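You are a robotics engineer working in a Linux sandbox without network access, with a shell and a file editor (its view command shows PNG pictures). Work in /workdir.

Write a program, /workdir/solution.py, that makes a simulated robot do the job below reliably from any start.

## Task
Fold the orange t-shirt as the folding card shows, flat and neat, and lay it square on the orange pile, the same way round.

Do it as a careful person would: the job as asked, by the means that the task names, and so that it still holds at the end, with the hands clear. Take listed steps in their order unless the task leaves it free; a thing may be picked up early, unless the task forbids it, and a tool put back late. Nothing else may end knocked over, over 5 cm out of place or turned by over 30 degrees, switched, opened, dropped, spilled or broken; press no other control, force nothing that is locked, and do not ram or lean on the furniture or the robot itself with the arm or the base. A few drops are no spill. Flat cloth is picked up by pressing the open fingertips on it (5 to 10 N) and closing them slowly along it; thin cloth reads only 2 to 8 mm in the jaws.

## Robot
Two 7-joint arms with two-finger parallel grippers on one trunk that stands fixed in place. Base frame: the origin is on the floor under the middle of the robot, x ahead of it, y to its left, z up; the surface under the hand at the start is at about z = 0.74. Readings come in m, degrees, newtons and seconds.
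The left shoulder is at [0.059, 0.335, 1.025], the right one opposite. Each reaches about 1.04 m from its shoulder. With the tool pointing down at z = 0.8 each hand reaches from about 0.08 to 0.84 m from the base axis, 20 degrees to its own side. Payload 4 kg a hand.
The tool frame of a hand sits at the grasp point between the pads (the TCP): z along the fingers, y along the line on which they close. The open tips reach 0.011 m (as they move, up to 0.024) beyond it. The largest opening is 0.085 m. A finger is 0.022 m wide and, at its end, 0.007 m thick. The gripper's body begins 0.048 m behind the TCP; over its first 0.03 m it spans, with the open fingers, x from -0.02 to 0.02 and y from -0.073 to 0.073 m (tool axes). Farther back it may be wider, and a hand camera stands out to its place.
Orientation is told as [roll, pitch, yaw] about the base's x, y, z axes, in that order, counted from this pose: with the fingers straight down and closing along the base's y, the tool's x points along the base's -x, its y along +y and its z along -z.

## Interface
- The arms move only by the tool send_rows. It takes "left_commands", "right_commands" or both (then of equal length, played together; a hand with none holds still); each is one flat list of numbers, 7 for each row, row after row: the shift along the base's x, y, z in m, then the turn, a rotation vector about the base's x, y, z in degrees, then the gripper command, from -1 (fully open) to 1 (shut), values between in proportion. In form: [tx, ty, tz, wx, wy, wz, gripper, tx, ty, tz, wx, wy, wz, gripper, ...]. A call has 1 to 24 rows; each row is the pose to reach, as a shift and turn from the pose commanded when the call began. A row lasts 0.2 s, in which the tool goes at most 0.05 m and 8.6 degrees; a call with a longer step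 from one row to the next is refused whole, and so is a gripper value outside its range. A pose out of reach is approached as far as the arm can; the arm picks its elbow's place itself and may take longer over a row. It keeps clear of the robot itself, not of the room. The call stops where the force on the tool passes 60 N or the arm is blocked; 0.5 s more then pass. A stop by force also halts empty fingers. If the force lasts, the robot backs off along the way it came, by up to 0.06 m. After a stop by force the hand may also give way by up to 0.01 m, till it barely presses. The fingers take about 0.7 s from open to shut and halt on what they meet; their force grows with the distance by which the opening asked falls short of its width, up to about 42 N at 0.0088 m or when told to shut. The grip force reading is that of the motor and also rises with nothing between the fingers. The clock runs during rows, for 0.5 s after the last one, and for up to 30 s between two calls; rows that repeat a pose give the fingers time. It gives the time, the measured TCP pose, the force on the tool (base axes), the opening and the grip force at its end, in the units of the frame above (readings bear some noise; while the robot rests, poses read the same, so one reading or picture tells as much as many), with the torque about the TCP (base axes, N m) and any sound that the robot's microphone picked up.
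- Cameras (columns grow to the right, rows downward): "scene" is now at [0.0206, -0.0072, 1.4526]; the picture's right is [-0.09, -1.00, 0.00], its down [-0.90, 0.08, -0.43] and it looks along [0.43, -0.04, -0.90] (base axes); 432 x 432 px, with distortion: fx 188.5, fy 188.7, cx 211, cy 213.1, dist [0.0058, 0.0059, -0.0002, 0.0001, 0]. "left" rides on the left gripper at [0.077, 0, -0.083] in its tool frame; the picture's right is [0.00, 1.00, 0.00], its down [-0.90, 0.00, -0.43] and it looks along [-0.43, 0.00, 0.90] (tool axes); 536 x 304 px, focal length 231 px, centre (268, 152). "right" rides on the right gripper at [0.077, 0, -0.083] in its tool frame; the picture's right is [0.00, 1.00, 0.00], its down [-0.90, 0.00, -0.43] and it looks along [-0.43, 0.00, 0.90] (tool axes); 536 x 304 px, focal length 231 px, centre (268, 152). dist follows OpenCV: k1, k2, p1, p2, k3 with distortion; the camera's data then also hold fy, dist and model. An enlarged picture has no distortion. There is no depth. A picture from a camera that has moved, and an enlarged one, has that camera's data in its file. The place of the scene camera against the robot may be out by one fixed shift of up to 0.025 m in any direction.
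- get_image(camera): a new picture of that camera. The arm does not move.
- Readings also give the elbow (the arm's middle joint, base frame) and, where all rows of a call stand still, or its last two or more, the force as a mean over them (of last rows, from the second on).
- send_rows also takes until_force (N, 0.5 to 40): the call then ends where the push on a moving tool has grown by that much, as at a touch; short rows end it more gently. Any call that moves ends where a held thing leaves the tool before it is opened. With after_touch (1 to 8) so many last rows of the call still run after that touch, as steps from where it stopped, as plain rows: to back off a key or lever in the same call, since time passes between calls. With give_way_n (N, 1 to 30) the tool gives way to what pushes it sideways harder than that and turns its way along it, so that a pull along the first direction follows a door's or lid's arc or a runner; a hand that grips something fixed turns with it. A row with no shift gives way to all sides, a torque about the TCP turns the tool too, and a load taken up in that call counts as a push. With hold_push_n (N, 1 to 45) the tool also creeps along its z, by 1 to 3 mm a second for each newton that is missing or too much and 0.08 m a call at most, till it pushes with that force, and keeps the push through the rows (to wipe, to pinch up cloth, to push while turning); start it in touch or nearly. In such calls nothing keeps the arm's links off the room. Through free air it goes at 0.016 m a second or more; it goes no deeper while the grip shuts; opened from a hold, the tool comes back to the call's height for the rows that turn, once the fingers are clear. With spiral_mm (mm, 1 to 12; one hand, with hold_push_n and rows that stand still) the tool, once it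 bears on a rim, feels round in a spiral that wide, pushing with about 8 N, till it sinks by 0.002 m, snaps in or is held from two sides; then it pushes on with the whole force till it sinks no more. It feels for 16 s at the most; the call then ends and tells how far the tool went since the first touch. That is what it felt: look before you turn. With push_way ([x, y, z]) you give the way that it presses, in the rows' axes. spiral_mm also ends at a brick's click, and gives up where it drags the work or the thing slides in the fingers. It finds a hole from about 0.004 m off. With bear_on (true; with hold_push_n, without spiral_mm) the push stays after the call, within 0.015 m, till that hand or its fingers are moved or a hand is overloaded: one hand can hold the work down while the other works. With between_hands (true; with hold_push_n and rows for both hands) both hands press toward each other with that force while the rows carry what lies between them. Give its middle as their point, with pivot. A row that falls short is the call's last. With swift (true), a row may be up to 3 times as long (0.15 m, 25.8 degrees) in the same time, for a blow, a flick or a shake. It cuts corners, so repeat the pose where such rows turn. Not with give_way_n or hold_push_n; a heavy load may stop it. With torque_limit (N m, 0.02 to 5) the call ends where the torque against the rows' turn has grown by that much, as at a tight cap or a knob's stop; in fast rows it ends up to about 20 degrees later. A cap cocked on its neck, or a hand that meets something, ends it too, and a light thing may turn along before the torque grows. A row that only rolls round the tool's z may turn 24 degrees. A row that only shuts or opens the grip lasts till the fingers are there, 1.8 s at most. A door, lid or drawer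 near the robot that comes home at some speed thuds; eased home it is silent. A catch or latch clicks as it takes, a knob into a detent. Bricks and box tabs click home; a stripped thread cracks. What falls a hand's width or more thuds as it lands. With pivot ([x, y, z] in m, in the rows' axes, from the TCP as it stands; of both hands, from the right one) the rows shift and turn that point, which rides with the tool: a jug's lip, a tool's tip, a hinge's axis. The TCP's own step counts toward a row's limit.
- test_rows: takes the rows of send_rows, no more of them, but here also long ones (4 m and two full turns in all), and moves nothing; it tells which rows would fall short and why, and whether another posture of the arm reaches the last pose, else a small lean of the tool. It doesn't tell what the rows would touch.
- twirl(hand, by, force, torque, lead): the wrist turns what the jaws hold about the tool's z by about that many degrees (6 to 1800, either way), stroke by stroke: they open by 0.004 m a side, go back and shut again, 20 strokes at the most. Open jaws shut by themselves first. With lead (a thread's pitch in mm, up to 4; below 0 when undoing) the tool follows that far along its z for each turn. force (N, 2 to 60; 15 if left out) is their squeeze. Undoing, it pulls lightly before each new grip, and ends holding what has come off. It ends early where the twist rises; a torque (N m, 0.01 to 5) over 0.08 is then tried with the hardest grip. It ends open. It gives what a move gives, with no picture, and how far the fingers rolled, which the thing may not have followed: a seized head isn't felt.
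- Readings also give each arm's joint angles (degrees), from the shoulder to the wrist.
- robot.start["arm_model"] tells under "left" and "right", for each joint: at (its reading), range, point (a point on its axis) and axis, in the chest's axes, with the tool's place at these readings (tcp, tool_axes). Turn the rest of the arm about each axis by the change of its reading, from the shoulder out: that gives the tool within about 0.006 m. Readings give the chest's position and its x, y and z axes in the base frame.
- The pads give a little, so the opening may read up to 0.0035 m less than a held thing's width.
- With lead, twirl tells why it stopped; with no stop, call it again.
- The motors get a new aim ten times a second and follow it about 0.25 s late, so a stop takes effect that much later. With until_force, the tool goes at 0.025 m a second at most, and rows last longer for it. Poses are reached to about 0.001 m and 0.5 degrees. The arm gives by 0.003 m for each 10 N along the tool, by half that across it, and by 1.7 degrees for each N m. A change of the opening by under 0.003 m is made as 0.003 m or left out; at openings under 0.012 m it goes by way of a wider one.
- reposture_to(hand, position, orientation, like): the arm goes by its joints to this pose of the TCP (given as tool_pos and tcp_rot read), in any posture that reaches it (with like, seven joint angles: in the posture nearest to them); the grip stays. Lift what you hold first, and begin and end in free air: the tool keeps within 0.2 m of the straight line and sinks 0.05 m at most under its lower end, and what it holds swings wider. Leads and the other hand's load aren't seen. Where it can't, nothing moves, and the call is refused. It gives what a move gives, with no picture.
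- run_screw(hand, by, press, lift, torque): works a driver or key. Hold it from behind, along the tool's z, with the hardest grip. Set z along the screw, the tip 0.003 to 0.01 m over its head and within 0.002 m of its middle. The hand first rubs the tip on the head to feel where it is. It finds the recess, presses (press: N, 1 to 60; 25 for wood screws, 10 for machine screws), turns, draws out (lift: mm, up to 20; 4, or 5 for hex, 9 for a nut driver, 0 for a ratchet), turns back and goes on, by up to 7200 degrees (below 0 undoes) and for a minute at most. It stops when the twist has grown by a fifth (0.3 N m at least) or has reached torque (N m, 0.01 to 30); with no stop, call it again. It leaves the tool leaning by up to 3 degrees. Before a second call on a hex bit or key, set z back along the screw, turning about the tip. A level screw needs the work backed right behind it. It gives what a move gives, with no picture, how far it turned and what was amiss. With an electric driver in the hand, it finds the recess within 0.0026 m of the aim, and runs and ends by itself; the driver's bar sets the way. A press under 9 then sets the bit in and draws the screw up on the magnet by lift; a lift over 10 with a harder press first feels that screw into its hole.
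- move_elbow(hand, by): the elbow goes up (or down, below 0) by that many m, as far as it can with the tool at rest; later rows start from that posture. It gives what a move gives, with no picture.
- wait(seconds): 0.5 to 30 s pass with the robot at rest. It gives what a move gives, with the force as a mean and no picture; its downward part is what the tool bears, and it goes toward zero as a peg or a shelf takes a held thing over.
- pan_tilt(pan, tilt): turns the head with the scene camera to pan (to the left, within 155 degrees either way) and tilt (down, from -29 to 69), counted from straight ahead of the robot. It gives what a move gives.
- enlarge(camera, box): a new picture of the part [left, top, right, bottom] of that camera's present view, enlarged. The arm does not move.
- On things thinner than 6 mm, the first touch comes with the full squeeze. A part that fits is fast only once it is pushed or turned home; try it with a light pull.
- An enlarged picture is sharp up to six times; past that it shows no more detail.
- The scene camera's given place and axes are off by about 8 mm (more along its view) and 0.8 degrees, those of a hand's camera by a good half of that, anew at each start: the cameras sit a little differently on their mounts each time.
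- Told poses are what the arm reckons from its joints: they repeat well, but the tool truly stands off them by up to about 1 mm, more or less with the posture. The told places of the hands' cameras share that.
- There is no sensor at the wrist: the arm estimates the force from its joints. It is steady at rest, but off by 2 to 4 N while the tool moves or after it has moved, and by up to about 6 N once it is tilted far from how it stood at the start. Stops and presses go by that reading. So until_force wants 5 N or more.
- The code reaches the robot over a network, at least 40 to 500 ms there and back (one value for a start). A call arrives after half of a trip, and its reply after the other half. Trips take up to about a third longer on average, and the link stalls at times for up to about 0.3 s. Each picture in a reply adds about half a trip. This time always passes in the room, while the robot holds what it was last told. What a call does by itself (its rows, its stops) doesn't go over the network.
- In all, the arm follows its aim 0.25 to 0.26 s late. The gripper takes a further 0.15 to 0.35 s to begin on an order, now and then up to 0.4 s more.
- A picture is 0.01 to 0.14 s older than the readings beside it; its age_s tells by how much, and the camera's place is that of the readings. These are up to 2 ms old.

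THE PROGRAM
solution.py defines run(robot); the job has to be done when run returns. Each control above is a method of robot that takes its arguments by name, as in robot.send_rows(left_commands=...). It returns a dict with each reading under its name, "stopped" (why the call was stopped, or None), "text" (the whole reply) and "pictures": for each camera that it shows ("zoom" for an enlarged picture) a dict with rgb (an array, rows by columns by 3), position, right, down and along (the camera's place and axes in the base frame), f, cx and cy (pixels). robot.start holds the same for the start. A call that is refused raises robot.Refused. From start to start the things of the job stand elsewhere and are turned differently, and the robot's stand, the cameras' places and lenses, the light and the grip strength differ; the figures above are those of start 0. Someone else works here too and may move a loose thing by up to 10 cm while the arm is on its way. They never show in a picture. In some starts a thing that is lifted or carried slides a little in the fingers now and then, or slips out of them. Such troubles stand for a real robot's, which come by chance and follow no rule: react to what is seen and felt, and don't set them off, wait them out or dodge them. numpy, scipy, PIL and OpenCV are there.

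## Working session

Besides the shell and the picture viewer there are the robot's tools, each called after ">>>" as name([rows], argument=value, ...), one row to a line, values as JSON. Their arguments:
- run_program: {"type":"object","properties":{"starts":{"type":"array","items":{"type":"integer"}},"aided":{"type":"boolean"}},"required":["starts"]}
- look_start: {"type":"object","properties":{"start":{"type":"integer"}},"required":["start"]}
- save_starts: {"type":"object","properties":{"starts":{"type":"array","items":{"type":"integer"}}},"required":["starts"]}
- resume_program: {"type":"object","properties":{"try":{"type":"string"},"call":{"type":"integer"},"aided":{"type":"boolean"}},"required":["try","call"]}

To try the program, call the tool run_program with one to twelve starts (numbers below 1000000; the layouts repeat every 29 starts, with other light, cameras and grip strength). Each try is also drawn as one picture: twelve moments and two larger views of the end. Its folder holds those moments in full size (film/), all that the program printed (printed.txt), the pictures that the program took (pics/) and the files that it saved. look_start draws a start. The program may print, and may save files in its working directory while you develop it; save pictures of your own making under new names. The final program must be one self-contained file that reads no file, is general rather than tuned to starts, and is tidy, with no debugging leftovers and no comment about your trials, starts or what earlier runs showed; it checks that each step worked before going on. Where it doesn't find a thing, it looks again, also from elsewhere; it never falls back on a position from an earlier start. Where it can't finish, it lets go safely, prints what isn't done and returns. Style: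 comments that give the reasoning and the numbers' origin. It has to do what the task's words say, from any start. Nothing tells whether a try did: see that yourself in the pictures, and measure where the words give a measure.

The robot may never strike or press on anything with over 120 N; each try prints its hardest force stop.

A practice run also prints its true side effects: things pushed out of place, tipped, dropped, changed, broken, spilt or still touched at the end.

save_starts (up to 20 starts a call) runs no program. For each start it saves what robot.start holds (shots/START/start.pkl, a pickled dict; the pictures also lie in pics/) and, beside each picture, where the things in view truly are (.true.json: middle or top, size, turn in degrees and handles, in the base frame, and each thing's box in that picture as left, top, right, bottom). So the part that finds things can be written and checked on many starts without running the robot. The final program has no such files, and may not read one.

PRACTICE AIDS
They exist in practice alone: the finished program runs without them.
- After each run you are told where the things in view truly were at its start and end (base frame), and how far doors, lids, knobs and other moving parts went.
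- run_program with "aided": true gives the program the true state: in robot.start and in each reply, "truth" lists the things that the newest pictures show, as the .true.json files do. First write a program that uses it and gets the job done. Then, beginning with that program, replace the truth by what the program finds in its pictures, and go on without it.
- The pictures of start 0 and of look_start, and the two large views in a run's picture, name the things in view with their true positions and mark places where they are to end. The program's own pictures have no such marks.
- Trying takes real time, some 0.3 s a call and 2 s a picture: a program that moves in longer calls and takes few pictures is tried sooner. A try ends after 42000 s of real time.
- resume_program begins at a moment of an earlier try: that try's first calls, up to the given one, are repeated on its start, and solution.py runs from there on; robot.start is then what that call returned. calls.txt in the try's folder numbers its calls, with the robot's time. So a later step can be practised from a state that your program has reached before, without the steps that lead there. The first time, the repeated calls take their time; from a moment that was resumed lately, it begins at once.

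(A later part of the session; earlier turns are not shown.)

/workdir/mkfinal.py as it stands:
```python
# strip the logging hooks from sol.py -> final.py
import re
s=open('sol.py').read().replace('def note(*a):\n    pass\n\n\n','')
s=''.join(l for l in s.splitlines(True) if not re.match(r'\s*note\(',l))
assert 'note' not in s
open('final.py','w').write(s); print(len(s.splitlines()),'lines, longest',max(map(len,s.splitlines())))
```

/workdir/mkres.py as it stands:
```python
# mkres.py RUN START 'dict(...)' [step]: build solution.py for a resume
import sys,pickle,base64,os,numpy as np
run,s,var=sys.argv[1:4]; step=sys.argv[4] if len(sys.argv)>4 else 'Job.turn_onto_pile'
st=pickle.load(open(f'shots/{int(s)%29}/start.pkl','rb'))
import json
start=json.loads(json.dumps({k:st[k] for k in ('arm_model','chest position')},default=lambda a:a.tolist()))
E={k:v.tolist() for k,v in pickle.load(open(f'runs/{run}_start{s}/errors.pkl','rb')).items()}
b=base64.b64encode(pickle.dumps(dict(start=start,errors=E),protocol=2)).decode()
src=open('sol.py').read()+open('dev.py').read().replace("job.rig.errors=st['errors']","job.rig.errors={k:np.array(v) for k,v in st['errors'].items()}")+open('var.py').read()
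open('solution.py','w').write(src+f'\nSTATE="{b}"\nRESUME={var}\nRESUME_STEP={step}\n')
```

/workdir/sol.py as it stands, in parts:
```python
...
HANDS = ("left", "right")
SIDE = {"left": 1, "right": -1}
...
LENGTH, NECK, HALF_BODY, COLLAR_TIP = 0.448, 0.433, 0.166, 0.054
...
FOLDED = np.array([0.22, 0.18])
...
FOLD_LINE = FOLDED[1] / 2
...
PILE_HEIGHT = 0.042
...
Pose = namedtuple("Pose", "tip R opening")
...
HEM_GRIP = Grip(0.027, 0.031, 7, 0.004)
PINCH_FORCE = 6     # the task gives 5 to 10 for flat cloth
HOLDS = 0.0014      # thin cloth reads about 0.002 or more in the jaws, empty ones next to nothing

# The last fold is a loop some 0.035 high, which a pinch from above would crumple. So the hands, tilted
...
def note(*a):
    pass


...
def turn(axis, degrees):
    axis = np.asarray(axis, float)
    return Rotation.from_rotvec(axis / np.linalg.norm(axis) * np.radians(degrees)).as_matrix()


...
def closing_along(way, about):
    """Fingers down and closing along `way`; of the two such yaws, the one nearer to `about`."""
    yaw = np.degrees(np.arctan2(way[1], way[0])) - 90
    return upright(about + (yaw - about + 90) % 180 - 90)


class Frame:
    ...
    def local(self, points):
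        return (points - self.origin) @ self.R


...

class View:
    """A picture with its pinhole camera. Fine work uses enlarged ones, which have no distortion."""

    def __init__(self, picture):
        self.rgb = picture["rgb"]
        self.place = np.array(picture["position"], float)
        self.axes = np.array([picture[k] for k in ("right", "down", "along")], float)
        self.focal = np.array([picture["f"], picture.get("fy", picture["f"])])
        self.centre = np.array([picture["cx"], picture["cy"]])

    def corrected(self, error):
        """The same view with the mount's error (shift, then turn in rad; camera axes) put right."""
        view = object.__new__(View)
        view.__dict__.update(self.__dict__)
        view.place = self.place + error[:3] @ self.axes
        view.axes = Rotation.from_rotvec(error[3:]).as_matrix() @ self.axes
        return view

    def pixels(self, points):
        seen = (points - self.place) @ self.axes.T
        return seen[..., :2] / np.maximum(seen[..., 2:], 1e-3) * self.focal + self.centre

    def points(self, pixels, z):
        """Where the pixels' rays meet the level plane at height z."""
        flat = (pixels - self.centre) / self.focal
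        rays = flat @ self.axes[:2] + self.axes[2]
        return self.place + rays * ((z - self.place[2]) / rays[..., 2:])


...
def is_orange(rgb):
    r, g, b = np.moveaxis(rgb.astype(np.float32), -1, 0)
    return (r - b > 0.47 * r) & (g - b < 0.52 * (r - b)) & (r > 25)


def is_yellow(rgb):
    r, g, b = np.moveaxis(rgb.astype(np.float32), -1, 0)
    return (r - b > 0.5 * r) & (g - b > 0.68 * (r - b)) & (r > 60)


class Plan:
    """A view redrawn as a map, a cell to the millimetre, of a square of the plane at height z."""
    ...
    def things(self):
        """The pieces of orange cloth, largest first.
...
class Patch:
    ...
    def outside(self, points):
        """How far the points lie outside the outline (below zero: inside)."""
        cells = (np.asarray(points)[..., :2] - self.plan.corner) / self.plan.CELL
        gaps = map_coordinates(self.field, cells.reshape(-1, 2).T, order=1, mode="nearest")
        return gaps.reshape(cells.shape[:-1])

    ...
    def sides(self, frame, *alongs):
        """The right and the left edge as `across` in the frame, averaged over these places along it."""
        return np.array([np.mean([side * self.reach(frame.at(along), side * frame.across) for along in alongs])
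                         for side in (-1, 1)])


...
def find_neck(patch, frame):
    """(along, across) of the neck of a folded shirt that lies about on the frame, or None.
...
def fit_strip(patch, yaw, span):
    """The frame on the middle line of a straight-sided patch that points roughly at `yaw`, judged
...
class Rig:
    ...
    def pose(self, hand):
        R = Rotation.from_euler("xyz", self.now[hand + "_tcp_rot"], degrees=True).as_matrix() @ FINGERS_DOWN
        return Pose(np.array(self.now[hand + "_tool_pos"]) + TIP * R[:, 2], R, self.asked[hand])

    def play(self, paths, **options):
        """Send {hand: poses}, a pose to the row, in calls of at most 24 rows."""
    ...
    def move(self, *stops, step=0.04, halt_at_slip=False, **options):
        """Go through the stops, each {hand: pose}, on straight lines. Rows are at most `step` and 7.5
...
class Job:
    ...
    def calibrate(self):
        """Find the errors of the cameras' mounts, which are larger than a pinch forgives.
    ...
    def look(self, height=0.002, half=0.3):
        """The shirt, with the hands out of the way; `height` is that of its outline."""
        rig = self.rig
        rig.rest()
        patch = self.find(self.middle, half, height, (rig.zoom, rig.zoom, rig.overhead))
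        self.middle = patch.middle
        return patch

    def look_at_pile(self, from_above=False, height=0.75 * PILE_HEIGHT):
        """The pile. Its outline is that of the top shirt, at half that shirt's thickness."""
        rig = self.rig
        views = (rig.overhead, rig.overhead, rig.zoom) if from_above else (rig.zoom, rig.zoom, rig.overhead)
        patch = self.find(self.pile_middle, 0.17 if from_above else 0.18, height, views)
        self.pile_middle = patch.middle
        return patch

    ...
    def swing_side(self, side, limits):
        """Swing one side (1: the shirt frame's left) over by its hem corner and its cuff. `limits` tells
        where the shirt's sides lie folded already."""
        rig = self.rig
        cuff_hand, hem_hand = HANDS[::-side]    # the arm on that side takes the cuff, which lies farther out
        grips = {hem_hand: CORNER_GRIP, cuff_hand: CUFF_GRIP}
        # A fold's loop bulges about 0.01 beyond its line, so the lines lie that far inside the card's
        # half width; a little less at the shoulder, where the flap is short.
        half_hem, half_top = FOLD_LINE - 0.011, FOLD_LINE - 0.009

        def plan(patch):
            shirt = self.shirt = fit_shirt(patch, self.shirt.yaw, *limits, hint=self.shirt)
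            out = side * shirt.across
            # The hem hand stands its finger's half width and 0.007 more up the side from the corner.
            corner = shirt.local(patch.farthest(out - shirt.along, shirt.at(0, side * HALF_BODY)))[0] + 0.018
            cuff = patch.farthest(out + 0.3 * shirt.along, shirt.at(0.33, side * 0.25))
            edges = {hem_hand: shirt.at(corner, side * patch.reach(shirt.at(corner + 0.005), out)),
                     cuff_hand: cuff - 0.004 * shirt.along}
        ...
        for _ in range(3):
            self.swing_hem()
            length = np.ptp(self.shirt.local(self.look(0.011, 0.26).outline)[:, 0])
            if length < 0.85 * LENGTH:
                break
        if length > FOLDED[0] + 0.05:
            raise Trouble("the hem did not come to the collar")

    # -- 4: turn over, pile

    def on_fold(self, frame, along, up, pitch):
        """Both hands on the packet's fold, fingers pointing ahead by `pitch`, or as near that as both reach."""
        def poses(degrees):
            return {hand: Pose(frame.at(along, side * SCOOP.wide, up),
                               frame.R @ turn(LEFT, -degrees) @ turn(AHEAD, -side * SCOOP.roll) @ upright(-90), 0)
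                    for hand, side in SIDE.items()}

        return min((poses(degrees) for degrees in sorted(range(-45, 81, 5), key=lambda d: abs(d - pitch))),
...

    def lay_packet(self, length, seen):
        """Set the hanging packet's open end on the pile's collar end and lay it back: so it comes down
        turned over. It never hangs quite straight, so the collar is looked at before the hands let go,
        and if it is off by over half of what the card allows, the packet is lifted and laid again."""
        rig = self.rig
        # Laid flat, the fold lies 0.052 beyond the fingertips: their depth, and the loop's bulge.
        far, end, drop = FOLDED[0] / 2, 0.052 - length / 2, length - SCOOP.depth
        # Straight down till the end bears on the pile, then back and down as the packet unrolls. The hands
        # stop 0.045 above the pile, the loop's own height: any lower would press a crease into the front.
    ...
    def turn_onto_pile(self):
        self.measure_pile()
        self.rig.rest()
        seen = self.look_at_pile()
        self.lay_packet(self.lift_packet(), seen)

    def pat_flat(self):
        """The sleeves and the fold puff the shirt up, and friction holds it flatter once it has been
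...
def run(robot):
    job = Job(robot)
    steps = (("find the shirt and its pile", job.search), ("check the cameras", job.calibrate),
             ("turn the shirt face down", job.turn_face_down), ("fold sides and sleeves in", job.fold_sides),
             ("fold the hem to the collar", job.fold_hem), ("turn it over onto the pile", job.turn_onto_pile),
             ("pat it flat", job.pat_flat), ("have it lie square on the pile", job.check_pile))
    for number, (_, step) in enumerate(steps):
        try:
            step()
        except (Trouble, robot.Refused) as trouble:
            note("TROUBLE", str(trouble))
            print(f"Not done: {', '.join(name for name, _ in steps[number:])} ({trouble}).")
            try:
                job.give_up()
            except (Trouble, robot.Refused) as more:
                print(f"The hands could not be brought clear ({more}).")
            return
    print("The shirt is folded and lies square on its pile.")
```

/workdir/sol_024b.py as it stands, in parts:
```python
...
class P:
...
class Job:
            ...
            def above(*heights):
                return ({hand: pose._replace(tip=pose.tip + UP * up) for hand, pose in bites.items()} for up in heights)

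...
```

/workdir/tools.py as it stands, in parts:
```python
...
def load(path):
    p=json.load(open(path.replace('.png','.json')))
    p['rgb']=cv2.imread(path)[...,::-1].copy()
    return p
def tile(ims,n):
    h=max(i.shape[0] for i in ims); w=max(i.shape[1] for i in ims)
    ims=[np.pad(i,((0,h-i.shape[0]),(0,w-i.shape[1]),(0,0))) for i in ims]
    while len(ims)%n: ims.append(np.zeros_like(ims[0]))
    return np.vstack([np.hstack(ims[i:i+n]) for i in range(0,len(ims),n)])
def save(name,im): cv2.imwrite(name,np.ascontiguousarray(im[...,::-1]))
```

```bash
cd /workdir && cp sol.py sol_030.py && cp final.py final_030.py && cat var.py mkpat.sh pat.py | head -120 && grep -n "note(" sol.py && cat > recal.py <<'E'
# recal.py RUN starts: redo the calibration offline from the saved pictures -> errors.pkl
import sys,glob,pickle,importlib
from tools import *
sol=importlib.import_module(sys.argv[3] if len(sys.argv)>3 else 'final_030')
run=sys.argv[1]
for s in sys.argv[2].split(','):
    d=f'runs/{run}_start{s}'; fs=sorted(glob.glob(d+'/pics/*.png')); z=[f for f in fs if 'zoom' in f][:2]
    q=[f for f in fs if f>=z[0] and 'scene' not in f]
    class Rig:
        errors={c:np.zeros(6) for c in ('scene','left','right')}
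        def straighten(s,h): pass
        def zoom(s,*a): return s.picture('zoom')
        def picture(s,c):
            while c not in q[0][-10:]: q.pop(0)
            return sol.View(load(q.pop(0)))
    j=object.__new__(sol.Job); j.rig=Rig()
    T=json.load(open(f'shots/{int(s)%29}/pics/000_scene.true.json'))['things']; j.middle=np.array([t for t in T if t['name']=='orange t-shirt'][0]['centre'])
    j.calibrate(); pickle.dump(j.rig.errors,open(d+'/errors.pkl','wb')); print(s,{k:(v*1000).round(1).tolist() for k,v in j.rig.errors.items()})
E
python3 recal.py 030 183,187,191,192; for s in 183 187 191 192; do grep -B1 -A3 -n "enlarge" runs/030_start$s/calls.txt | grep -A0 -B3 get_image | sed -n 1,60p | tr '\n' ';' | cut -c1-900; echo; done
```

```text
python3 mkres.py $1 $2 'dict()' pat && python3 - <<'F'
s=open('/workdir/solution.py').read()
i=s.index('\nSTATE=')
open('/workdir/solution.py','w').write(s[:i]+open('/workdir/pat.py').read()+s[i:])
F
python3 -c "import solution"; date

def pat(job):
    rig=job.rig; TP[0]=truth('folded orange t-shirt'); F=true_pile()
    def tell(s):
        rig.picture('scene'); t=truth(); print(s,t['top_z'],fmt(F.local(np.array(t['neck']))),fmt(F.local(np.array(t['corners']))[:,:2]))
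    tell('before'); rig.asked={h:0.04 for h in HANDS}
    R=closing_along(F.across,-135)
    for depth in (0.012,0.006):
      for al in (0.06,0.01,-0.04,-0.085):
        for ac in (-0.045,0.045):
            rig.move({'left':Pose(F.at(al,ac,0.06),R,0.045)},{'left':Pose(F.at(al,ac,0.03),R,0.045)},{'left':Pose(F.at(al,ac,depth+0.005),R,0.045)},{'left':Pose(F.at(al,ac,depth),R,0.045)})
            f=rig.now['left_force']
            rig.move({'left':Pose(F.at(al,ac,0.06),R,0.045)})
            tell('%.3f %.3f %.1f'%(al,ac,f[2]))
      rig.zoom(job.pile_middle,0.17)
    rig.rest(); tell('end')
85:def note(*a):
460:            note("SLIP", [self.opening(hand) * 1000 for hand in HANDS])
639:        note("pile", self.pile.origin[:2], frame.yaw, np.ptp(along))
656:                note("PILE MOVED")
704:                note("MOVED")
709:                note("pinch", [rig.opening(hand) * 1000 for hand in HANDS])
712:            note("MISSED")
725:                note("LOST", [rig.opening(hand) * 1000 for hand in HANDS])
749:            note("shirt", shirt.origin[:2], shirt.yaw)
779:        note("up", [rig.opening(hand) * 1000 for hand in HANDS])
792:        note("down", [rig.opening(hand) * 1000 for hand in HANDS])
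815:            note("SNAG")
833:            note("flipped", self.shirt.origin[:2], self.shirt.yaw, "fit", np.percentile(np.abs(misfit), [50, 90, 100]) * 1000, "missing", missing)
872:            note("side", shirt.origin[:2], shirt.yaw, "hem", hem, "top", top, "collar", collar, "lines", list(lines.values()))
896:            note("over", [rig.opening(hand) * 1000 for hand in HANDS])
950:            note("strip", [np.ptp(patch.sides(strip, s)) for s in (-0.19, -0.1, 0, 0.1, 0.18)], collar_end(patch, strip), middle, strip.yaw)
978:            note("half", now - end)
982:        note("hem", [rig.opening(hand) * 1000 for hand in HANDS])
1016:            note("packet", np.ptp(patch.sides(packet, -0.05, 0, 0.05)), length, list(folds.values()), packet.yaw)
1045:                note("lifted", [rig.opening(hand) * 1000 for hand in HANDS])
1083:        note("hang")
1089:            note("laid", off, [rig.opening(hand) * 1000 for hand in HANDS])
1117:        note("unpatted")
1133:        note("result", rim.min(0), rim.max(0), "print", self.pile.local(patch.print)[:2])
1157:            note("TROUBLE", str(trouble))
183 {'scene': [11.9, 14.6, 10.3, -11.0, 7.8, -10.8], 'left': [-1.8, -2.9, 7.8, -3.1, 0.2, -8.1], 'right': [-1.1, -1.7, 8.8, -4.1, 5.9, 2.5]}
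187 {'scene': [-6.4, 13.8, -2.1, -5.7, 19.5, 7.7], 'left': [-0.3, 0.0, 12.1, 5.1, -2.9, 3.4], 'right': [0.8, -0.6, -1.4, 7.7, -3.4, -0.9]}
191 {'scene': [-1.3, 6.4, 11.1, -9.3, 19.9, 7.0], 'left': [3.4, 4.1, 5.2, 0.4, 2.8, 1.5], 'right': [0.8, 1.5, -5.7, 3.4, -2.6, -7.6]}
192 {'scene': [8.1, 15.1, 4.1, -11.1, -0.4, 13.4], 'left': [3.0, -2.2, -0.9, 2.5, 0.6, 6.2], 'right': [2.9, 0.3, 8.7, -0.3, -1.1, 11.0]}
3-3 2.6 s get_image;4:4 3.6 s enlarge;5-5 4.0 s get_image;6-6 4.3 s get_image;7-7 15.5 s reposture_to;8-8 25.8 s reposture_to;9:9 25.9 s enlarge;10-10 26.3 s get_image;11-11 26.6 s get_image;--;64-64 130.3 s reposture_to;65:65 130.4 s enlarge;66-66 132.0 s send_rows;67-67 132.1 s get_image;--;79-79 157.1 s send_rows;80:80 157.2 s enlarge;81-81 161.1 s send_rows;82-82 161.1 s get_image;83-83 164.0 s send_rows;--;117-117 216.5 s get_image;

3-3 2.6 s get_image;4:4 3.8 s enlarge;5-5 4.5 s get_image;6-6 5.2 s get_image;7-7 17.4 s reposture_to;8-8 27.9 s reposture_to;9:9 28.3 s enlarge;10-10 29.0 s get_image;11-11 29.7 s get_image;--;62-62 150.7 s reposture_to;63:63 151.1 s enlarge;64-64 153.1 s send_rows;65-65 153.6 s get_image;--;77-77 183.6 s send_rows;78:78 184.0 s enlarge;79-79 187.5 s send_rows;80-80 187.9 s get_image;81-81 191.3 s send_rows;--;115-115 254.2 s get_image;

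3-3 3.1 s get_image;4:4 4.0 s enlarge;5-5 4.6 s get_image;6-6 5.0 s get_image;7-7 15.7 s reposture_to;8-8 26.5 s reposture_to;9:9 26.8 s enlarge;10-10 27.3 s get_image;11-11 27.9 s get_image;--;62-62 147.4 s reposture_to;63:63 147.6 s enlarge;64-64 149.4 s send_rows;65-65 149.6 s get_image;66:66 150.0 s enlarge;67-67 151.0 s send_rows;68-68 151.2 s get_image;--;81-81 178.5 s send_rows;82:82 178.7 s enlarge;83-83 182.2 s send_rows;84-84 182.5 s get_image;85-85 185.4 s send_rows;--;119-119 243.4 s get_image;120:120 243.7 s enlarge;121-121 244.8 s send_rows;122-122 245.1 s get_image;

3-3 2.8 s get_image;4:4 3.9 s enlarge;5-5 4.6 s get_image;6-6 5.2 s get_image;7-7 16.7 s reposture_to;8-8 27.3 s reposture_to;9:9 27.6 s enlarge;10-10 28.3 s get_image;11-11 28.9 s get_image;--;64-64 149.8 s reposture_to;65:65 150.1 s enlarge;66-66 152.9 s send_rows;67-67 153.3 s get_image;--;79-79 183.6 s send_rows;80:80 183.9 s enlarge;81-81 187.4 s send_rows;82-82 187.7 s get_image;83-83 191.1 s send_rows;--;116-116 254.1 s get_image;
```

```bash
cd /workdir && python3 - <<'E'
s=open('sol.py').read()
s=s.replace('''class View:
    """A picture with its pinhole camera. Fine work uses enlarged ones, which have no distortion."""

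    def __init__(self, picture):
        self.rgb = picture["rgb"]
''','''def balanced(rgb):
    """The picture without its colour cast: its palest sixth, which is the white table, made grey."""
    some = rgb[::4, ::4].reshape(-1, 3)
    paleness = some.min(1)
    white = np.median(some[paleness >= np.quantile(paleness, 5 / 6)], 0).clip(1)
    return (rgb * (white.min() / white).astype(np.float32)).astype(np.uint8)


class View:
    """A picture with its pinhole camera. Fine work uses enlarged ones, which have no distortion."""

    def __init__(self, picture):
        self.rgb = balanced(picture["rgb"])
''')
s=s.replace("return (r - b > 0.47 * r) & (g - b < 0.52 * (r - b)) & (r > 25)","return (r - b > 0.42 * r) & (g - b < 0.53 * (r - b)) & (r > 22)")
s=s.replace("return (r - b > 0.5 * r) & (g - b > 0.68 * (r - b)) & (r > 60)","return (r - b > 0.45 * r) & (g - b > 0.7 * (r - b)) & (r > 50)")
open('sol.py','w').write(s)
E
cat > wb2.py <<'E'
import glob,numpy as np
from tools import *
import sol, final_030 as old
bad=[];D=[]
fs=sorted(glob.glob('runs/030_start*/pics/*.png'))+sorted(glob.glob('shots/10*/pics/*.png'))
for f in fs:
    p=load(f); a=old.View(p); b=sol.View(p)
    mid=a.points(np.array(a.rgb.shape[1::-1])/2,0.745) if 'zoom' in f else np.array([0.5,0.1,0])
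    h=0.3 if 'zoom' in f else 0.55
    A=old.Plan(a,mid,h,0.745).things(); B=sol.Plan(b,mid,h,0.745).things()
    if len(A)!=len(B): bad.append((f,len(A),len(B),[round(t.area,3) for t in A],[round(t.area,3) for t in B])); continue
    for x,y in zip(A,B):
        d=x.outside(y.outline); D.append((np.median(d),np.abs(d).max(),y.area/x.area-1,(y.print_area-x.print_area)))
        if abs(D[-1][2])>0.02 or (x.print is None)!=(y.print is None): bad.append((f,np.round(D[-1],4)))
D=np.array(D); print(len(fs),len(D)); print(np.percentile(D,[0,1,50,99,100],axis=0).round(4))
for b in bad: print(b)
E
python3 wb2.py 2>&1 | tail -50
```

```text
 [-0.0022  0.001  -0.0249 -0.0007]
 [-0.001   0.0022 -0.0039 -0.    ]
 [ 0.001   0.1631  0.0162  0.0006]
 [ 0.0014  0.17    0.0715  0.0012]]
('runs/030_start181/pics/085_zoom.png', array([-0.001 ,  0.002 , -0.0375,  0.    ]))
('runs/030_start181/pics/091_zoom.png', array([-0.001 ,  0.002 , -0.0345,  0.    ]))
('runs/030_start181/pics/094_zoom.png', array([-0.001 ,  0.002 , -0.0357,  0.    ]))
('runs/030_start183/pics/000_left.png', array([-0.0014,  0.0036, -0.0201,  0.    ]))
('runs/030_start183/pics/005_left.png', array([-0.002 ,  0.0032, -0.0204,  0.    ]))
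('runs/030_start183/pics/083_left.png', array([-0.002 ,  0.003 , -0.0248,  0.    ]))
('runs/030_start185/pics/003_scene.png', array([-0.002 ,  0.003 , -0.0221, -0.0005]))
('runs/030_start186/pics/000_scene.png', array([-0.002 ,  0.0032, -0.0222, -0.0005]))
('runs/030_start186/pics/003_scene.png', array([-0.002 ,  0.0032, -0.0231, -0.0004]))
('runs/030_start188/pics/085_zoom.png', array([-0.001 ,  0.002 ,  0.0236,  0.    ]))
('runs/030_start188/pics/091_zoom.png', array([-0.001 ,  0.002 ,  0.0302,  0.    ]))
('runs/030_start188/pics/094_zoom.png', array([-0.001 ,  0.002 ,  0.0315,  0.    ]))
('runs/030_start190/pics/012_left.png', array([-0.0014,  0.0364, -0.0371,  0.    ]))
('runs/030_start190/pics/102_right.png', array([-0.002 ,  0.0546, -0.0221,  0.    ]))
('runs/030_start191/pics/000_left.png', 1, 2, [0.105], [0.106, 0.046])
('runs/030_start191/pics/000_scene.png', array([-0.002 ,  0.0032, -0.0233, -0.0007]))
('runs/030_start191/pics/003_scene.png', array([-0.002 ,  0.004 , -0.0247, -0.0007]))
('runs/030_start191/pics/005_left.png', 1, 2, [0.105], [0.106, 0.046])
('runs/030_start191/pics/012_left.png', 2, 1, [0.072, 0.05], [0.126])
('runs/030_start191/pics/084_left.png', 1, 2, [0.025], [0.042, 0.025])
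('runs/030_start191/pics/085_zoom.png', 0, 1, [], [0.043])
('runs/030_start191/pics/087_left.png', 1, 2, [0.025], [0.042, 0.026])
('runs/030_start191/pics/088_zoom.png', 0, 1, [], [0.043])
('runs/030_start191/pics/146_left.png', array([0.0014, 0.008 , 0.0715, 0.0012]))
('runs/030_start191/pics/147_zoom.png', 0, 1, [], [0.051])
('runs/030_start191/pics/149_left.png', array([0.0014, 0.006 , 0.041 , 0.0012]))
('runs/030_start191/pics/150_zoom.png', 0, 1, [], [0.05])
('shots/1008/pics/000_scene.png', array([-0.002 ,  0.003 , -0.0239, -0.0006]))
('shots/1014/pics/000_scene.png', array([-0.0014,  0.032 , -0.0114, -0.0009]))
('shots/1015/pics/000_scene.png', array([-0.0022,  0.0032, -0.0233, -0.0017]))
('shots/1020/pics/000_scene.png', array([-0.002 ,  0.003 , -0.0201, -0.0004]))
('shots/1023/pics/000_left.png', array([-0.0014,  0.002 , -0.0226, -0.0003]))
('shots/1029/pics/000_scene.png', array([-0.002 ,  0.003 , -0.0236, -0.0005]))
('shots/1032/pics/000_left.png', array([-0.002 ,  0.0056, -0.0282,  0.0008]))
('shots/1032/pics/000_scene.png', array([-0.002 ,  0.004 , -0.0248, -0.0006]))
('shots/1036/pics/000_scene.png', array([-0.0022,  0.0036, -0.027 , -0.001 ]))
('shots/1040/pics/000_scene.png', array([-0.002 ,  0.003 , -0.0204, -0.0005]))
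('shots/1048/pics/000_scene.png', array([-0.002 ,  0.003 , -0.0212, -0.0006]))
('shots/1050/pics/000_scene.png', array([-0.002 ,  0.0072, -0.0264,  0.    ]))
('shots/1054/pics/000_scene.png', array([-0.002 ,  0.0032, -0.0237, -0.0006]))
('shots/1055/pics/000_scene.png', array([-0.002 ,  0.003 , -0.0242, -0.0006]))
('shots/1057/pics/000_left.png', array([-0.002 ,  0.0114, -0.0262, -0.0004]))
('shots/1060/pics/000_scene.png', array([-0.0022,  0.081 , -0.0224, -0.0004]))
('shots/1070/pics/000_scene.png', array([-0.002 ,  0.0032, -0.0225, -0.001 ]))
('shots/1071/pics/000_scene.png', array([-0.0022,  0.0036, -0.0291, -0.001 ]))
('shots/1076/pics/000_scene.png', array([0.001 , 0.0022, 0.0251, 0.0007]))
```

```bash
cd /workdir && sed -i 's/r - b > 0.42 \* r/r - b > 0.4 * r/; s/r - b > 0.45 \* r/r - b > 0.42 * r/' sol.py && cat > var.py <<'E'

_ce=Job.collar_error
def collar_error(self):
    rig=self.rig; out=[]
    for cam in HANDS:
        view=rig.picture(cam).corrected(rig.errors[cam])
        for patch in Plan(view,self.pile.at(0.05),0.15,self.pile.origin[2]+0.012).things()[:1]:
            out+=[cam,patch.sides(self.pile,0.055,0.07)]
    note('sides',*out)
    return _ce(self) if RESUME.get('relay',0) else np.zeros(2)
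Job.collar_error=collar_error
def crease(job,force):
    rig=job.rig; patch=job.look(0.011,0.17); P=fit_strip(patch,job.shirt.yaw,0.07); top=P.local(patch.outline)[:,0].max()
    note('before',np.ptp(patch.sides(P,top-0.05,top-0.07)))
    for back in (0.045,0.075,0.105,0.135):
        w=patch.sides(P,top-back)
        def at(up):
            return {hand:Pose(P.at(top-back,w[i]+side*0.010,up),turn(P.along,side*12)@closing_along(P.along,-90*side),0.012) for i,(hand,side) in enumerate(SIDE.items())}
        rig.move(at(0.05)); rig.move(at(0.025),at(0.012))
        rig.play({h:[rig.pose(h)]*5 for h in HANDS},hold_push_n=force)
        note('pressed',[rig.pose(h).tip[2] for h in HANDS],[rig.now[h+'_force'][2] for h in HANDS])
        rig.move(at(0.05))
    patch=job.look(0.011,0.17); note('after',np.ptp(patch.sides(P,top-0.05,top-0.07)))
def exp(job):
    if RESUME.get('crease'): crease(job,RESUME['crease'])
    job.turn_onto_pile()
    if RESUME.get('pat'): job.pat_flat()
    patch=job.look_at_pile(from_above=True,height=PILE_HEIGHT+0.012)
    w=[patch.sides(job.pile,a) for a in (-0.08,0,0.05,0.075)]; note('end',w,'w',np.ptp(w,axis=1)); note('result')
E
python3 mkres.py 030 187 "dict(crease=20)" exp && python3 -c "import solution"
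```

```text
(no output)
```

>>> resume_program(try="030_start187", call=62, aided=true)

```text
start 187: the program ran to its end; ended at 244 s after 47 calls; force stops 0; side effects: none; picture: runs/035_start187/film.png
truly, at the start (base frame, m): orange t-shirt middle [0.548, 0.077, 0.742], its own corners (two of the hem, then the upper outer ends) [[0.306, 0.229, 0.742], [0.328, -0.104, 0.742], [0.679, -0.167, 0.743], [0.646, 0.337, 0.743]], the middle of its top edge [0.751, 0.09, 0.742], 100% lying open; folded orange t-shirt middle [0.553, 0.465, 0.771], turned -68.0 degrees; folded orange t-shirt middle [0.561, 0.472, 0.75], turned -71.0 degrees; folding card middle [0.908, 0.231, 0.873], turned -89.0 degrees
truly, at the end (base frame, m): orange t-shirt middle [0.552, 0.466, 0.794], its own corners (two of the hem, then the upper outer ends) [[0.634, 0.53, 0.789], [0.651, 0.454, 0.792], [0.569, 0.519, 0.793], [0.589, 0.456, 0.793]], the middle of its top edge [0.656, 0.508, 0.782], 28% lying open; folded orange t-shirt middle [0.553, 0.465, 0.771], turned -68.0 degrees; folded orange t-shirt middle [0.561, 0.472, 0.75], turned -71.0 degrees
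[2 151 2152] before 0.175
[5 158 2233] pressed 0.745 0.745 20.0 18.2
[9 164 2350] pressed 0.746 0.745 18.1 18.7
[13 170 2443] pressed 0.746 0.745 17.4 19.6
[17 176 2543] pressed 0.747 0.745 18.4 18.4
[20 180 2585] after 0.179
[23 183 2595] pile 0.552 0.465 22.0 0.221 | true 0.553 0.465 22.0
[26 188 2607] packet 0.179 0.223 0.104 0.107 179.9 top 0.772
[30 208 2981] pinch 7.2 7.6
[32 214 3150] lifted 6.8 7.2
[35 219 3321] hang
[35 0 0] thang neck 0.045 0.014 -0.177 hem 0.021 0.037 -0.178 0.028 -0.029 -0.165
[38 224 3575] sides left -0.113 0.098 right -0.093 0.097
[38 224 3575] laid 0.000 0.000 6.8 7.2
[38 0 0] tlaid neck 0.113 0.001 -0.001 hem 0.099 0.029 0.007 0.088 -0.047 0.010
[46 242 3727] end -0.084 0.093 -0.092 0.090 -0.094 0.090 -0.094 0.091 w 0.177 0.183 0.184 0.185
[46 242 3727] result
[46 0 0] done 0.816 neck 0.112 0.001 0.000 corners -0.091 0.094 -0.108 -0.081 0.098 -0.088 0.110 0.089
```

```bash
cd /workdir && ls runs/035_start187/pics/*.png | tr '\n' ' ' && python3 - <<'E'
from tools import *
import glob
fs=sorted(glob.glob('runs/035_start187/pics/*.png'))
z=[f for f in fs if 'zoom' in f]; l=[f for f in fs if 'left' in f]; r=[f for f in fs if 'right' in f]
ims=[]
for f in [z[0],z[1],z[-2],[x for x in l if x<r[-1]][-1],r[-1],z[-1]]:
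    im=load(f)['rgb']; k=min(500/im.shape[1],340/im.shape[0]); ims.append(cv2.resize(im,None,fx=k,fy=k,interpolation=cv2.INTER_AREA))
save('v/a.png',tile(ims,3))
E
```

```text
runs/035_start187/pics/085_scene.png runs/035_start187/pics/086_zoom.png runs/035_start187/pics/107_zoom.png runs/035_start187/pics/109_left.png runs/035_start187/pics/110_zoom.png runs/035_start187/pics/112_zoom.png runs/035_start187/pics/113_zoom.png runs/035_start187/pics/116_zoom.png runs/035_start187/pics/122_zoom.png runs/035_start187/pics/125_zoom.png runs/035_start187/pics/127_left.png runs/035_start187/pics/128_right.png runs/035_start187/pics/136_left.png runs/035_start187/pics/137_zoom.png runs/035_start187/pics/138_zoom.png 
```

View /workdir/v/a.png

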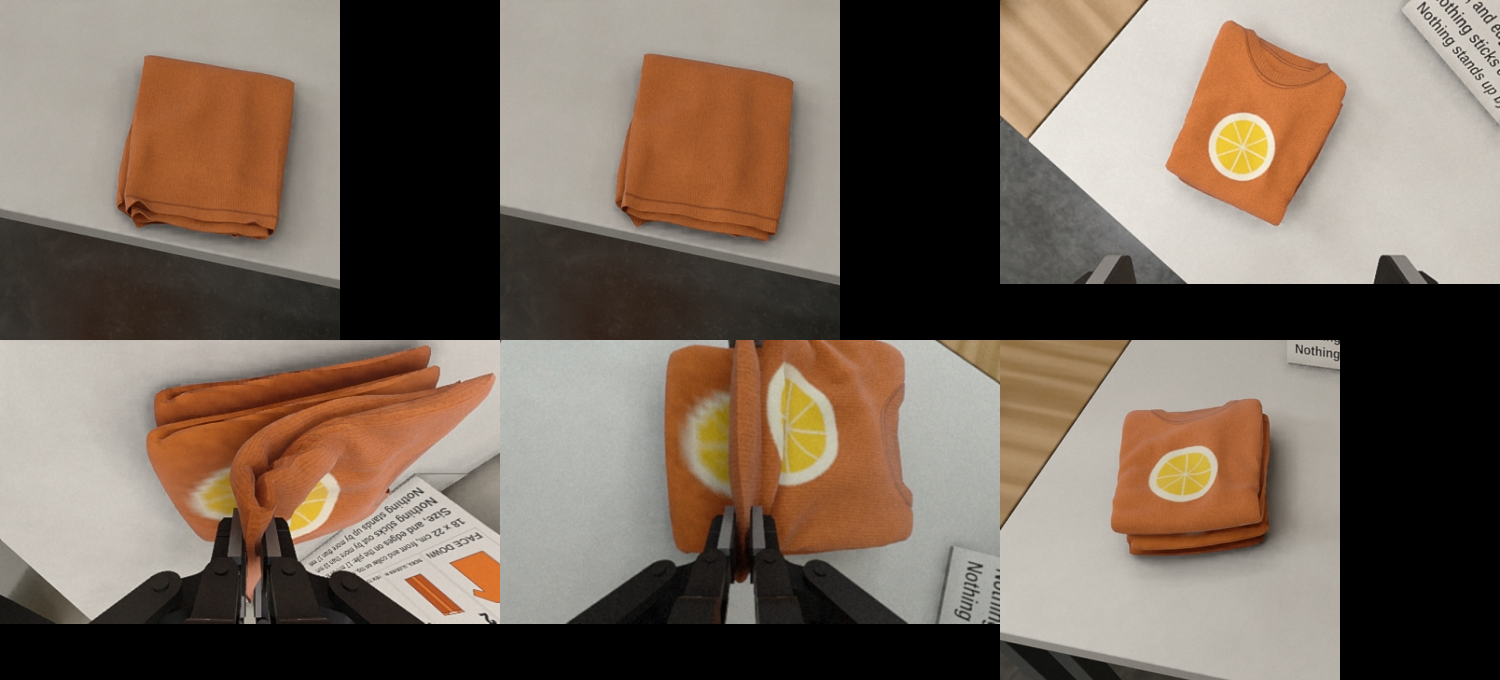

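```bash
cd /workdir && python3 - <<'E'
s=open('sol.py').read()
old='''    # -- 4: turn over, pile
'''
new='''    def crease_sides(self):
        """Press the side folds, which are still round and would unroll at the shoulders once the packet
        hangs. The presses lie 0.01 inside the edges and a fingertip's spread apart; they spare the last
        fold, whose loop the fingers have to slide under."""
        rig = self.rig
        patch = self.look(0.011, 0.17)
        packet = fit_strip(patch, self.shirt.yaw, 0.07)
        collar = packet.local(patch.outline)[:, 0].max()

        def at(along, up):      # each wrist leans 12 to its own side, clear of the other
            return {hand: Pose(packet.at(along, edge + side * 0.01, up),
                               turn(packet.along, side * 12) @ closing_along(packet.along, -90 * side), 0.012)
                    for (hand, side), edge in zip(SIDE.items(), patch.sides(packet, along))}

        for along in collar - np.arange(0.045, 0.14, 0.03):
            rig.move(at(along, 0.05), at(along, 0.025), at(along, 0.012))
            rig.play({hand: [rig.pose(hand)] * 5 for hand in HANDS}, hold_push_n=CREASE_FORCE)
            note("pressed", [rig.pose(hand).tip[2] for hand in HANDS], [rig.now[hand + "_force"][2] for hand in HANDS])
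            rig.move(at(along, 0.05))

    # -- 4: turn over, pile
'''
assert old in s; s=s.replace(old,new)
s=s.replace('''PINCH_FORCE = 6     # the task gives 5 to 10 for flat cloth
''','''PINCH_FORCE = 6     # the task gives 5 to 10 for flat cloth
CREASE_FORCE = 20   # a firm press, a third of the force at which the robot stops
''')
old=s[s.index('    def collar_error(self):'):s.index('    def lay_packet(')]
new='''    def collar_error(self):
        """How far the laid shirt's collar end is from its place on the pile, (along, across), as the right
        hand's camera sees it from just above. Zero if the neck cannot be made out. The neck need not be
        quite in the middle, so across the pile the shoulder's edge, of which one is in view, counts too."""
        rig, pile = self.rig, self.pile
        view = rig.picture("right").corrected(rig.errors["right"])
        for patch in Plan(view, pile.at(0.05), 0.15, pile.origin[2] + 0.012).things()[:1]:
            neck = find_neck(patch, pile)
            if neck is not None:
                edge = patch.sides(pile, neck[0] - 0.045, neck[0] - 0.03)[0]
                return np.array([neck[0] + LENGTH - NECK - FOLDED[0] / 2, (neck[1] + edge + FOLD_LINE) / 2])
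        return np.zeros(2)

'''
s=s.replace(old,new)
s=s.replace('''        # A fold's loop bulges about 0.01 beyond its line, so the lines lie that far inside the card's
        # half width; a little less at the shoulder, where the flap is short.
        half_hem, half_top = FOLD_LINE - 0.011, FOLD_LINE - 0.009
''','''        # A fold, pressed flat, reaches about 0.011 beyond its line, so the lines lie that far inside the
        # card's half width; a little more at the hem, which is to end hidden under the shoulders.
        half_hem, half_top = FOLD_LINE - 0.014, FOLD_LINE - 0.011
''')
s=s.replace('''             ("fold the hem to the collar", job.fold_hem), ("turn it over onto the pile", job.turn_onto_pile),
             ("pat it flat", job.pat_flat), ("have it lie square on the pile", job.check_pile))
''','''             ("fold the hem to the collar", job.fold_hem), ("crease the sides", job.crease_sides),
             ("turn it over onto the pile", job.turn_onto_pile), ("pat it flat", job.pat_flat),
             ("have it lie square on the pile", job.check_pile))
''')
open('sol.py','w').write(s)
E
grep -n "Ratios make" -A12 sol.py; python3 mkfinal.py && cp final.py solution.py && python3 fake.py $(seq 0 28) 2>&1 | grep -v "^The shirt is folded" | cut -c1-150
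```

```text
178:# Ratios make the colours independent of the light. Cloth and print are both strongly saturated
179-# ((r - b) / r about 0.7); (g - b) / (r - b) is 0.4 for the cloth and 0.8 for the lemon on its front,
180-# with wood in between.
181-def is_orange(rgb):
182-    r, g, b = np.moveaxis(rgb.astype(np.float32), -1, 0)
183-    return (r - b > 0.4 * r) & (g - b < 0.53 * (r - b)) & (r > 22)
184-
185-
186-def is_yellow(rgb):
187-    r, g, b = np.moveaxis(rgb.astype(np.float32), -1, 0)
188-    return (r - b > 0.42 * r) & (g - b > 0.7 * (r - b)) & (r > 50)
189-
190-
1167 lines, longest 119
Still running in the background as job /tmp/bash_jobs.1000/f1faee4adbc4 (pid 3210).
```

```bash
cd /workdir && tail -32 /tmp/bash_jobs.1000/f1faee4adbc4/stdout; cat /tmp/bash_jobs.1000/f1faee4adbc4/stderr; cat fake.py | head -90
```

```text
189-
190-
1167 lines, longest 119
0 miny -0.367 gap 0.107 j7 158 t 175 pinches 5 cam 0.143 (4, 3) (5, False, (0, 2), [[0.3, 0.51, 1.32], [0.49, 0.72, 1.19], [0.46, 0.62, 1.0]], [[0.19,
1 miny -0.391 gap 0.116 j7 168 t 180 pinches 5 cam 0.143 (5, 3) 
2 miny -0.383 gap 0.116 j7 168 t 193 pinches 6 cam 0.143 (5, 3) 
3 miny -0.399 gap 0.106 j7 172 t 187 pinches 5 cam 0.143 (5, 3) (4, False, (1, 1), [[0.16, 0.13, 1.38], [0.17, -0.0, 1.1], [0.17, -0.0, 0.88]], [[0.13
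4 miny -0.364 gap 0.115 j7 174 t 181 pinches 5 cam 0.143 (4, 3) 
5 miny -0.362 gap 0.116 j7 166 t 177 pinches 5 cam 0.143 (4, 3) 
6 miny -0.376 gap 0.116 j7 175 t 188 pinches 5 cam 0.143 (4, 3) 
7 miny -0.366 gap 0.116 j7 158 t 173 pinches 5 cam 0.143 (4, 3) 
8 miny -0.372 gap 0.116 j7 158 t 185 pinches 6 cam 0.143 (5, 3) 
9 miny -0.382 gap 0.116 j7 159 t 173 pinches 5 cam 0.143 (5, 3) 
10 miny -0.363 gap 0.116 j7 165 t 174 pinches 5 cam 0.143 (4, 3) 
11 miny -0.389 gap 0.116 j7 169 t 186 pinches 5 cam 0.143 (5, 3) 
12 miny -0.362 gap 0.116 j7 167 t 183 pinches 5 cam 0.143 (4, 3) 
13 miny -0.374 gap 0.116 j7 153 t 177 pinches 5 cam 0.143 (4, 3) 
14 miny -0.381 gap 0.116 j7 161 t 174 pinches 5 cam 0.143 (5, 3) 
15 miny -0.368 gap 0.116 j7 157 t 174 pinches 5 cam 0.143 (4, 3) 
16 miny -0.363 gap 0.116 j7 161 t 185 pinches 5 cam 0.143 (4, 3) 
17 miny -0.369 gap 0.116 j7 162 t 173 pinches 5 cam 0.143 (4, 3) 
18 miny -0.362 gap 0.116 j7 166 t 179 pinches 5 cam 0.143 (4, 3) 
19 miny -0.366 gap 0.116 j7 160 t 180 pinches 5 cam 0.143 (4, 3) 
20 miny -0.369 gap 0.116 j7 172 t 186 pinches 5 cam 0.143 (4, 3) 
21 miny -0.366 gap 0.116 j7 161 t 173 pinches 5 cam 0.143 (4, 3) 
22 miny -0.390 gap 0.116 j7 157 t 186 pinches 6 cam 0.143 (2, 3) 
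23 miny -0.381 gap 0.116 j7 169 t 183 pinches 5 cam 0.143 (4, 3) 
24 miny -0.371 gap 0.116 j7 155 t 173 pinches 5 cam 0.143 (4, 3) 
25 miny -0.365 gap 0.116 j7 160 t 176 pinches 5 cam 0.143 (4, 3) 
26 miny -0.360 gap 0.116 j7 167 t 174 pinches 5 cam 0.143 (4, 3) 
27 miny -0.365 gap 0.116 j7 160 t 173 pinches 5 cam 0.143 (4, 3) 
28 miny -0.362 gap 0.069 j7 162 t 185 pinches 5 cam 0.143 (4, 3) (5, True, (0, 1), [[0.36, 0.47, 1.28], [0.43, 0.73, 1.12], [0.43, 0.61, 0.94]], [[0.0
"""kinematic stand-in for the robot with a painted world, to catch slips of the pen and reach problems before a slow run"""
import pickle,json,sys,numpy as np,cv2
from lib0 import Arm,arms,ori,rpy,Rot,HANDS
import tools
def segdist(a0,a1,b0,b1):
    t=np.linspace(0,1,9)[:,None]; A=a0+(a1-a0)*t; B=b0+(b1-b0)*t
    return np.linalg.norm(A[:,None]-B[None],axis=2).min()
class Fake:
    class Refused(Exception): pass
    def __init__(s,n,S,dp=(0,0,0)):
        s.S=S; s.start=pickle.load(open(f'shots/{n}/start.pkl','rb')); T=json.load(open(f'shots/{n}/pics/000_scene.true.json'))['things']; s.start['truth']=T
        s.A=arms(s); s.q={h:s.A[h].q0.copy() for h in HANDS}; s.t=0; s.w={h:.085 for h in HANDS}; s.miny=0; s.gap=9; s.pinches=0; s.bad=[]; s.j7=0; s.minx=9
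        sh=[t for t in T if t['name']=='orange t-shirt'][0]; nk=np.array(sh['neck']); c=np.array(sh['own_corners']); u=nk-np.array(sh['centre']); yaw=np.degrees(np.arctan2(u[1],u[0]))
        s.sh=S.Frame([*(nk-0.433*u/np.linalg.norm(u))[:2],0.742],yaw); s.clip=[-1,1,0]; s.up=True
        for t in T:
            if t['name'].startswith('folded'): t['centre'][0]+=dp[0]; t['centre'][1]+=dp[1]; t['yaw']+=dp[2]
        p=max([t for t in T if t['name'].startswith('folded')],key=lambda t:t['centre'][2]); s.pile=S.Frame([*p['centre'][:2],0.782],(p['yaw']+270)%360-180)
        s.cam=dict(position=[0.02,0,1.45],f=190.,cx=216.,cy=216.); R=Rot.from_euler('ZY',[12,58],degrees=True).as_matrix(); s.cam.update(right=-R[:,1],down=-R[:,2],along=R[:,0]); s.onpile=False
    def paint(s,c,shape):
        im=np.full(shape+(3,),175,'u1'); S=s.S
        def poly(P,col):
            u,v=tools.project(c,P); cv2.fillPoly(im,[(np.c_[u,v]*16).astype('i4')],col,cv2.LINE_AA,4)
        a=np.linspace(0,6.28,30)
        for z in np.linspace(-0.04,0,9): poly(s.pile.at(np.array([-1,1,1,-1])*0.1145,np.array([-1,-1,1,1])*0.0945,z),(170,92,38))
        poly(s.pile.at(-0.03+0.04*np.cos(a),0.04*np.sin(a)),(215,185,25))
        if not s.onpile:
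            al,ac=S.shirt_outline(); poly(s.sh.at(np.maximum(al,s.clip[2]),np.clip(ac,*s.clip[:2])),(170,92,38))
            if s.up: poly(s.sh.at(0.3+0.04*np.cos(a),0.04*np.sin(a)),(215,185,25))
        return dict(c,rgb=im)
    def rd(s):
        r={'clock':s.t,'stopped':None,'text':'','pictures':{}}
        for h in HANDS:
            p,R,pts,_=s.A[h].fk(s.q[h]); r[h+'_tool_pos']=p.round(4).tolist(); r[h+'_tcp_rot']=rpy(R).round(1).tolist(); r[h+'_joint angles']=s.q[h].round(1).tolist(); r[h+'_elbow']=pts[3].round(3).tolist(); r[h+'_force']=[0,0,0]; r[h+'_opening']=round(max(s.w[h],0.004),4)
        return r
    def send_rows(s,**kw):
        hs=[h for h in HANDS if h+'_commands' in kw]; rows={h:np.array(kw[h+'_commands']).reshape(-1,7) for h in hs}; P0={h:s.A[h].fk(s.q[h]) for h in hs}; last={h:np.zeros(7) for h in hs}; worst=dict.fromkeys(hs,0)
        for i in range(len(rows[hs[0]])):
            assert i<24
            for h in hs:
                r=rows[h][i]; assert np.linalg.norm(r[:3]-last[h][:3])<=0.05,r
                assert np.degrees((Rot.from_rotvec(r[3:6],degrees=True)*Rot.from_rotvec(last[h][3:6],degrees=True).inv()).magnitude())<=8.6
                last[h]=r; s.q[h],e=s.A[h].ik(P0[h][0]+r[:3],Rot.from_rotvec(r[3:6],degrees=True).as_matrix()@P0[h][1],s.q[h],it=5); worst[h]=max(worst[h],e); s.j7=max(s.j7,abs(s.q[h][6]))
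            L={}
            for h in HANDS:
                p,R,pts,_=s.A[h].fk(s.q[h]); L[h]=[pts[1],pts[3],pts[5],p-R[:,2]*0.09]; ys=np.r_[pts[:,1],(p+R@[0.09,0,-0.083])[1]+0.04]
                if ys.min()<s.miny and s.t>5: s.miny=ys.min(); s.wy=(s.pinches,int(ys.argmin()))
            g=min((segdist(L['left'][a],L['left'][a+1],L['right'][b],L['right'][b+1]),a,b) for a in range(3) for b in range(3))
            for h,o in (HANDS,HANDS[::-1]):
                p,R,_,_=s.A[h].fk(s.q[h]); c=p+R@[0.077,0,-0.09]; po,Ro,_,_=s.A[o].fk(s.q[o]); s.cg=min(getattr(s,'cg',9),segdist(c,c,po-Ro[:,2]*0.03,po-Ro[:,2]*0.25))
            if g[0]<s.gap: s.gap=g[0]; s.wg=(s.pinches,s.held if hasattr(s,'held') else 0,g[1:],np.round(L['left'][1:],2).tolist(),np.round(L['right'][1:],2).tolist())
        for h in hs:
            if worst[h]>0.002: s.bad.append('%s@%d:%.3f q%s'%(h[0],s.pinches,worst[h],s.q[h].round().astype(int)))
        was=s.w[hs[0]]
        for h in hs: s.w[h]=(1-rows[h][-1][6])*0.0425
        mid=np.mean([s.A[h].fk(s.q[h])[0] for h in HANDS],0)
        if was>0 and len(hs)==2 and s.w['left']==0 and s.w['right']==0: s.pinches+=1; s.held=True; s.p0=mid
        if getattr(s,'held',0) and s.w[hs[0]]>0:
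            s.held=False; p0,p1=s.sh.local(s.p0),s.sh.local(mid)
            if np.linalg.norm(p1-p0)<0.03: pass
            elif s.up: s.sh=s.S.Frame([mid[0]+0.36,mid[1],0.742],180); s.up=False
            elif abs(p0[1])>0.12: s.clip[int(p0[1]>0)]=0.09*np.sign(p0[1])
            elif s.clip[1]==1: s.sh=s.S.Frame(s.sh.origin+(mid-s.p0)*[1,1,0],180)
            elif s.clip[2]==0: s.clip[2]=0.22
            else: s.onpile=True
        s.t+=0.2*len(rows[hs[0]])+0.7
        return s.rd()
    def reposture_to(s,hand,position,orientation,like):
        s.q[hand],e=s.A[hand].ik(np.array(position),ori(*orientation),like); s.t+=3
        if e>0.002: s.bad.append('repost')
        return s.rd()
    def wait(s,seconds): s.t+=seconds; return s.rd()
    def pan_tilt(s,pan,tilt): return s.rd()
    def get_image(s,camera):
        if camera=='scene': return dict(s.rd(),pictures={camera:s.paint(s.cam,(432,432))})
        p,R,_,_=s.A[camera].fk(s.q[camera]); c=dict(position=p+R@[0.077,0,-0.083],right=R[:,1],down=R@[-0.9028,0,-0.43],along=R@[-0.43,0,0.9028],f=231.,cx=268.,cy=152.)
        return dict(s.rd(),pictures={camera:s.paint(c,(304,536))})
    def enlarge(s,camera,box):
        if camera!='scene':
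            c=s.get_image(camera)['pictures'][camera]; n=max(box[2]-box[0],box[3]-box[1]); k=432/n; c=dict(c,f=231*k,cx=216-((box[0]+box[2])/2-268)*k,cy=216-((box[1]+box[3])/2-152)*k)
            return dict(s.rd(),pictures={'zoom':s.paint(c,(432,432))})
        n=max(box[2]-box[0],box[3]-box[1]); k=432/n; c=dict(s.cam,f=190*k,cx=216-((box[0]+box[2])/2-216)*k,cy=216-((box[1]+box[3])/2-216)*k)
        return dict(s.rd(),pictures={'zoom':s.paint(c,(432,432))})
if __name__=='__main__':
    import importlib,solution
    for n in sys.argv[1:]:
        importlib.reload(solution); f=Fake(int(n),solution); solution.run(f); print(n,'miny %.3f gap %.3f j7 %.0f t %.0f pinches %d'%(f.miny,f.gap,f.j7,f.t,f.pinches),'cam %.3f'%f.cg,f.wy,f.wg if f.gap<0.11 else '',*f.bad,flush=True)
```

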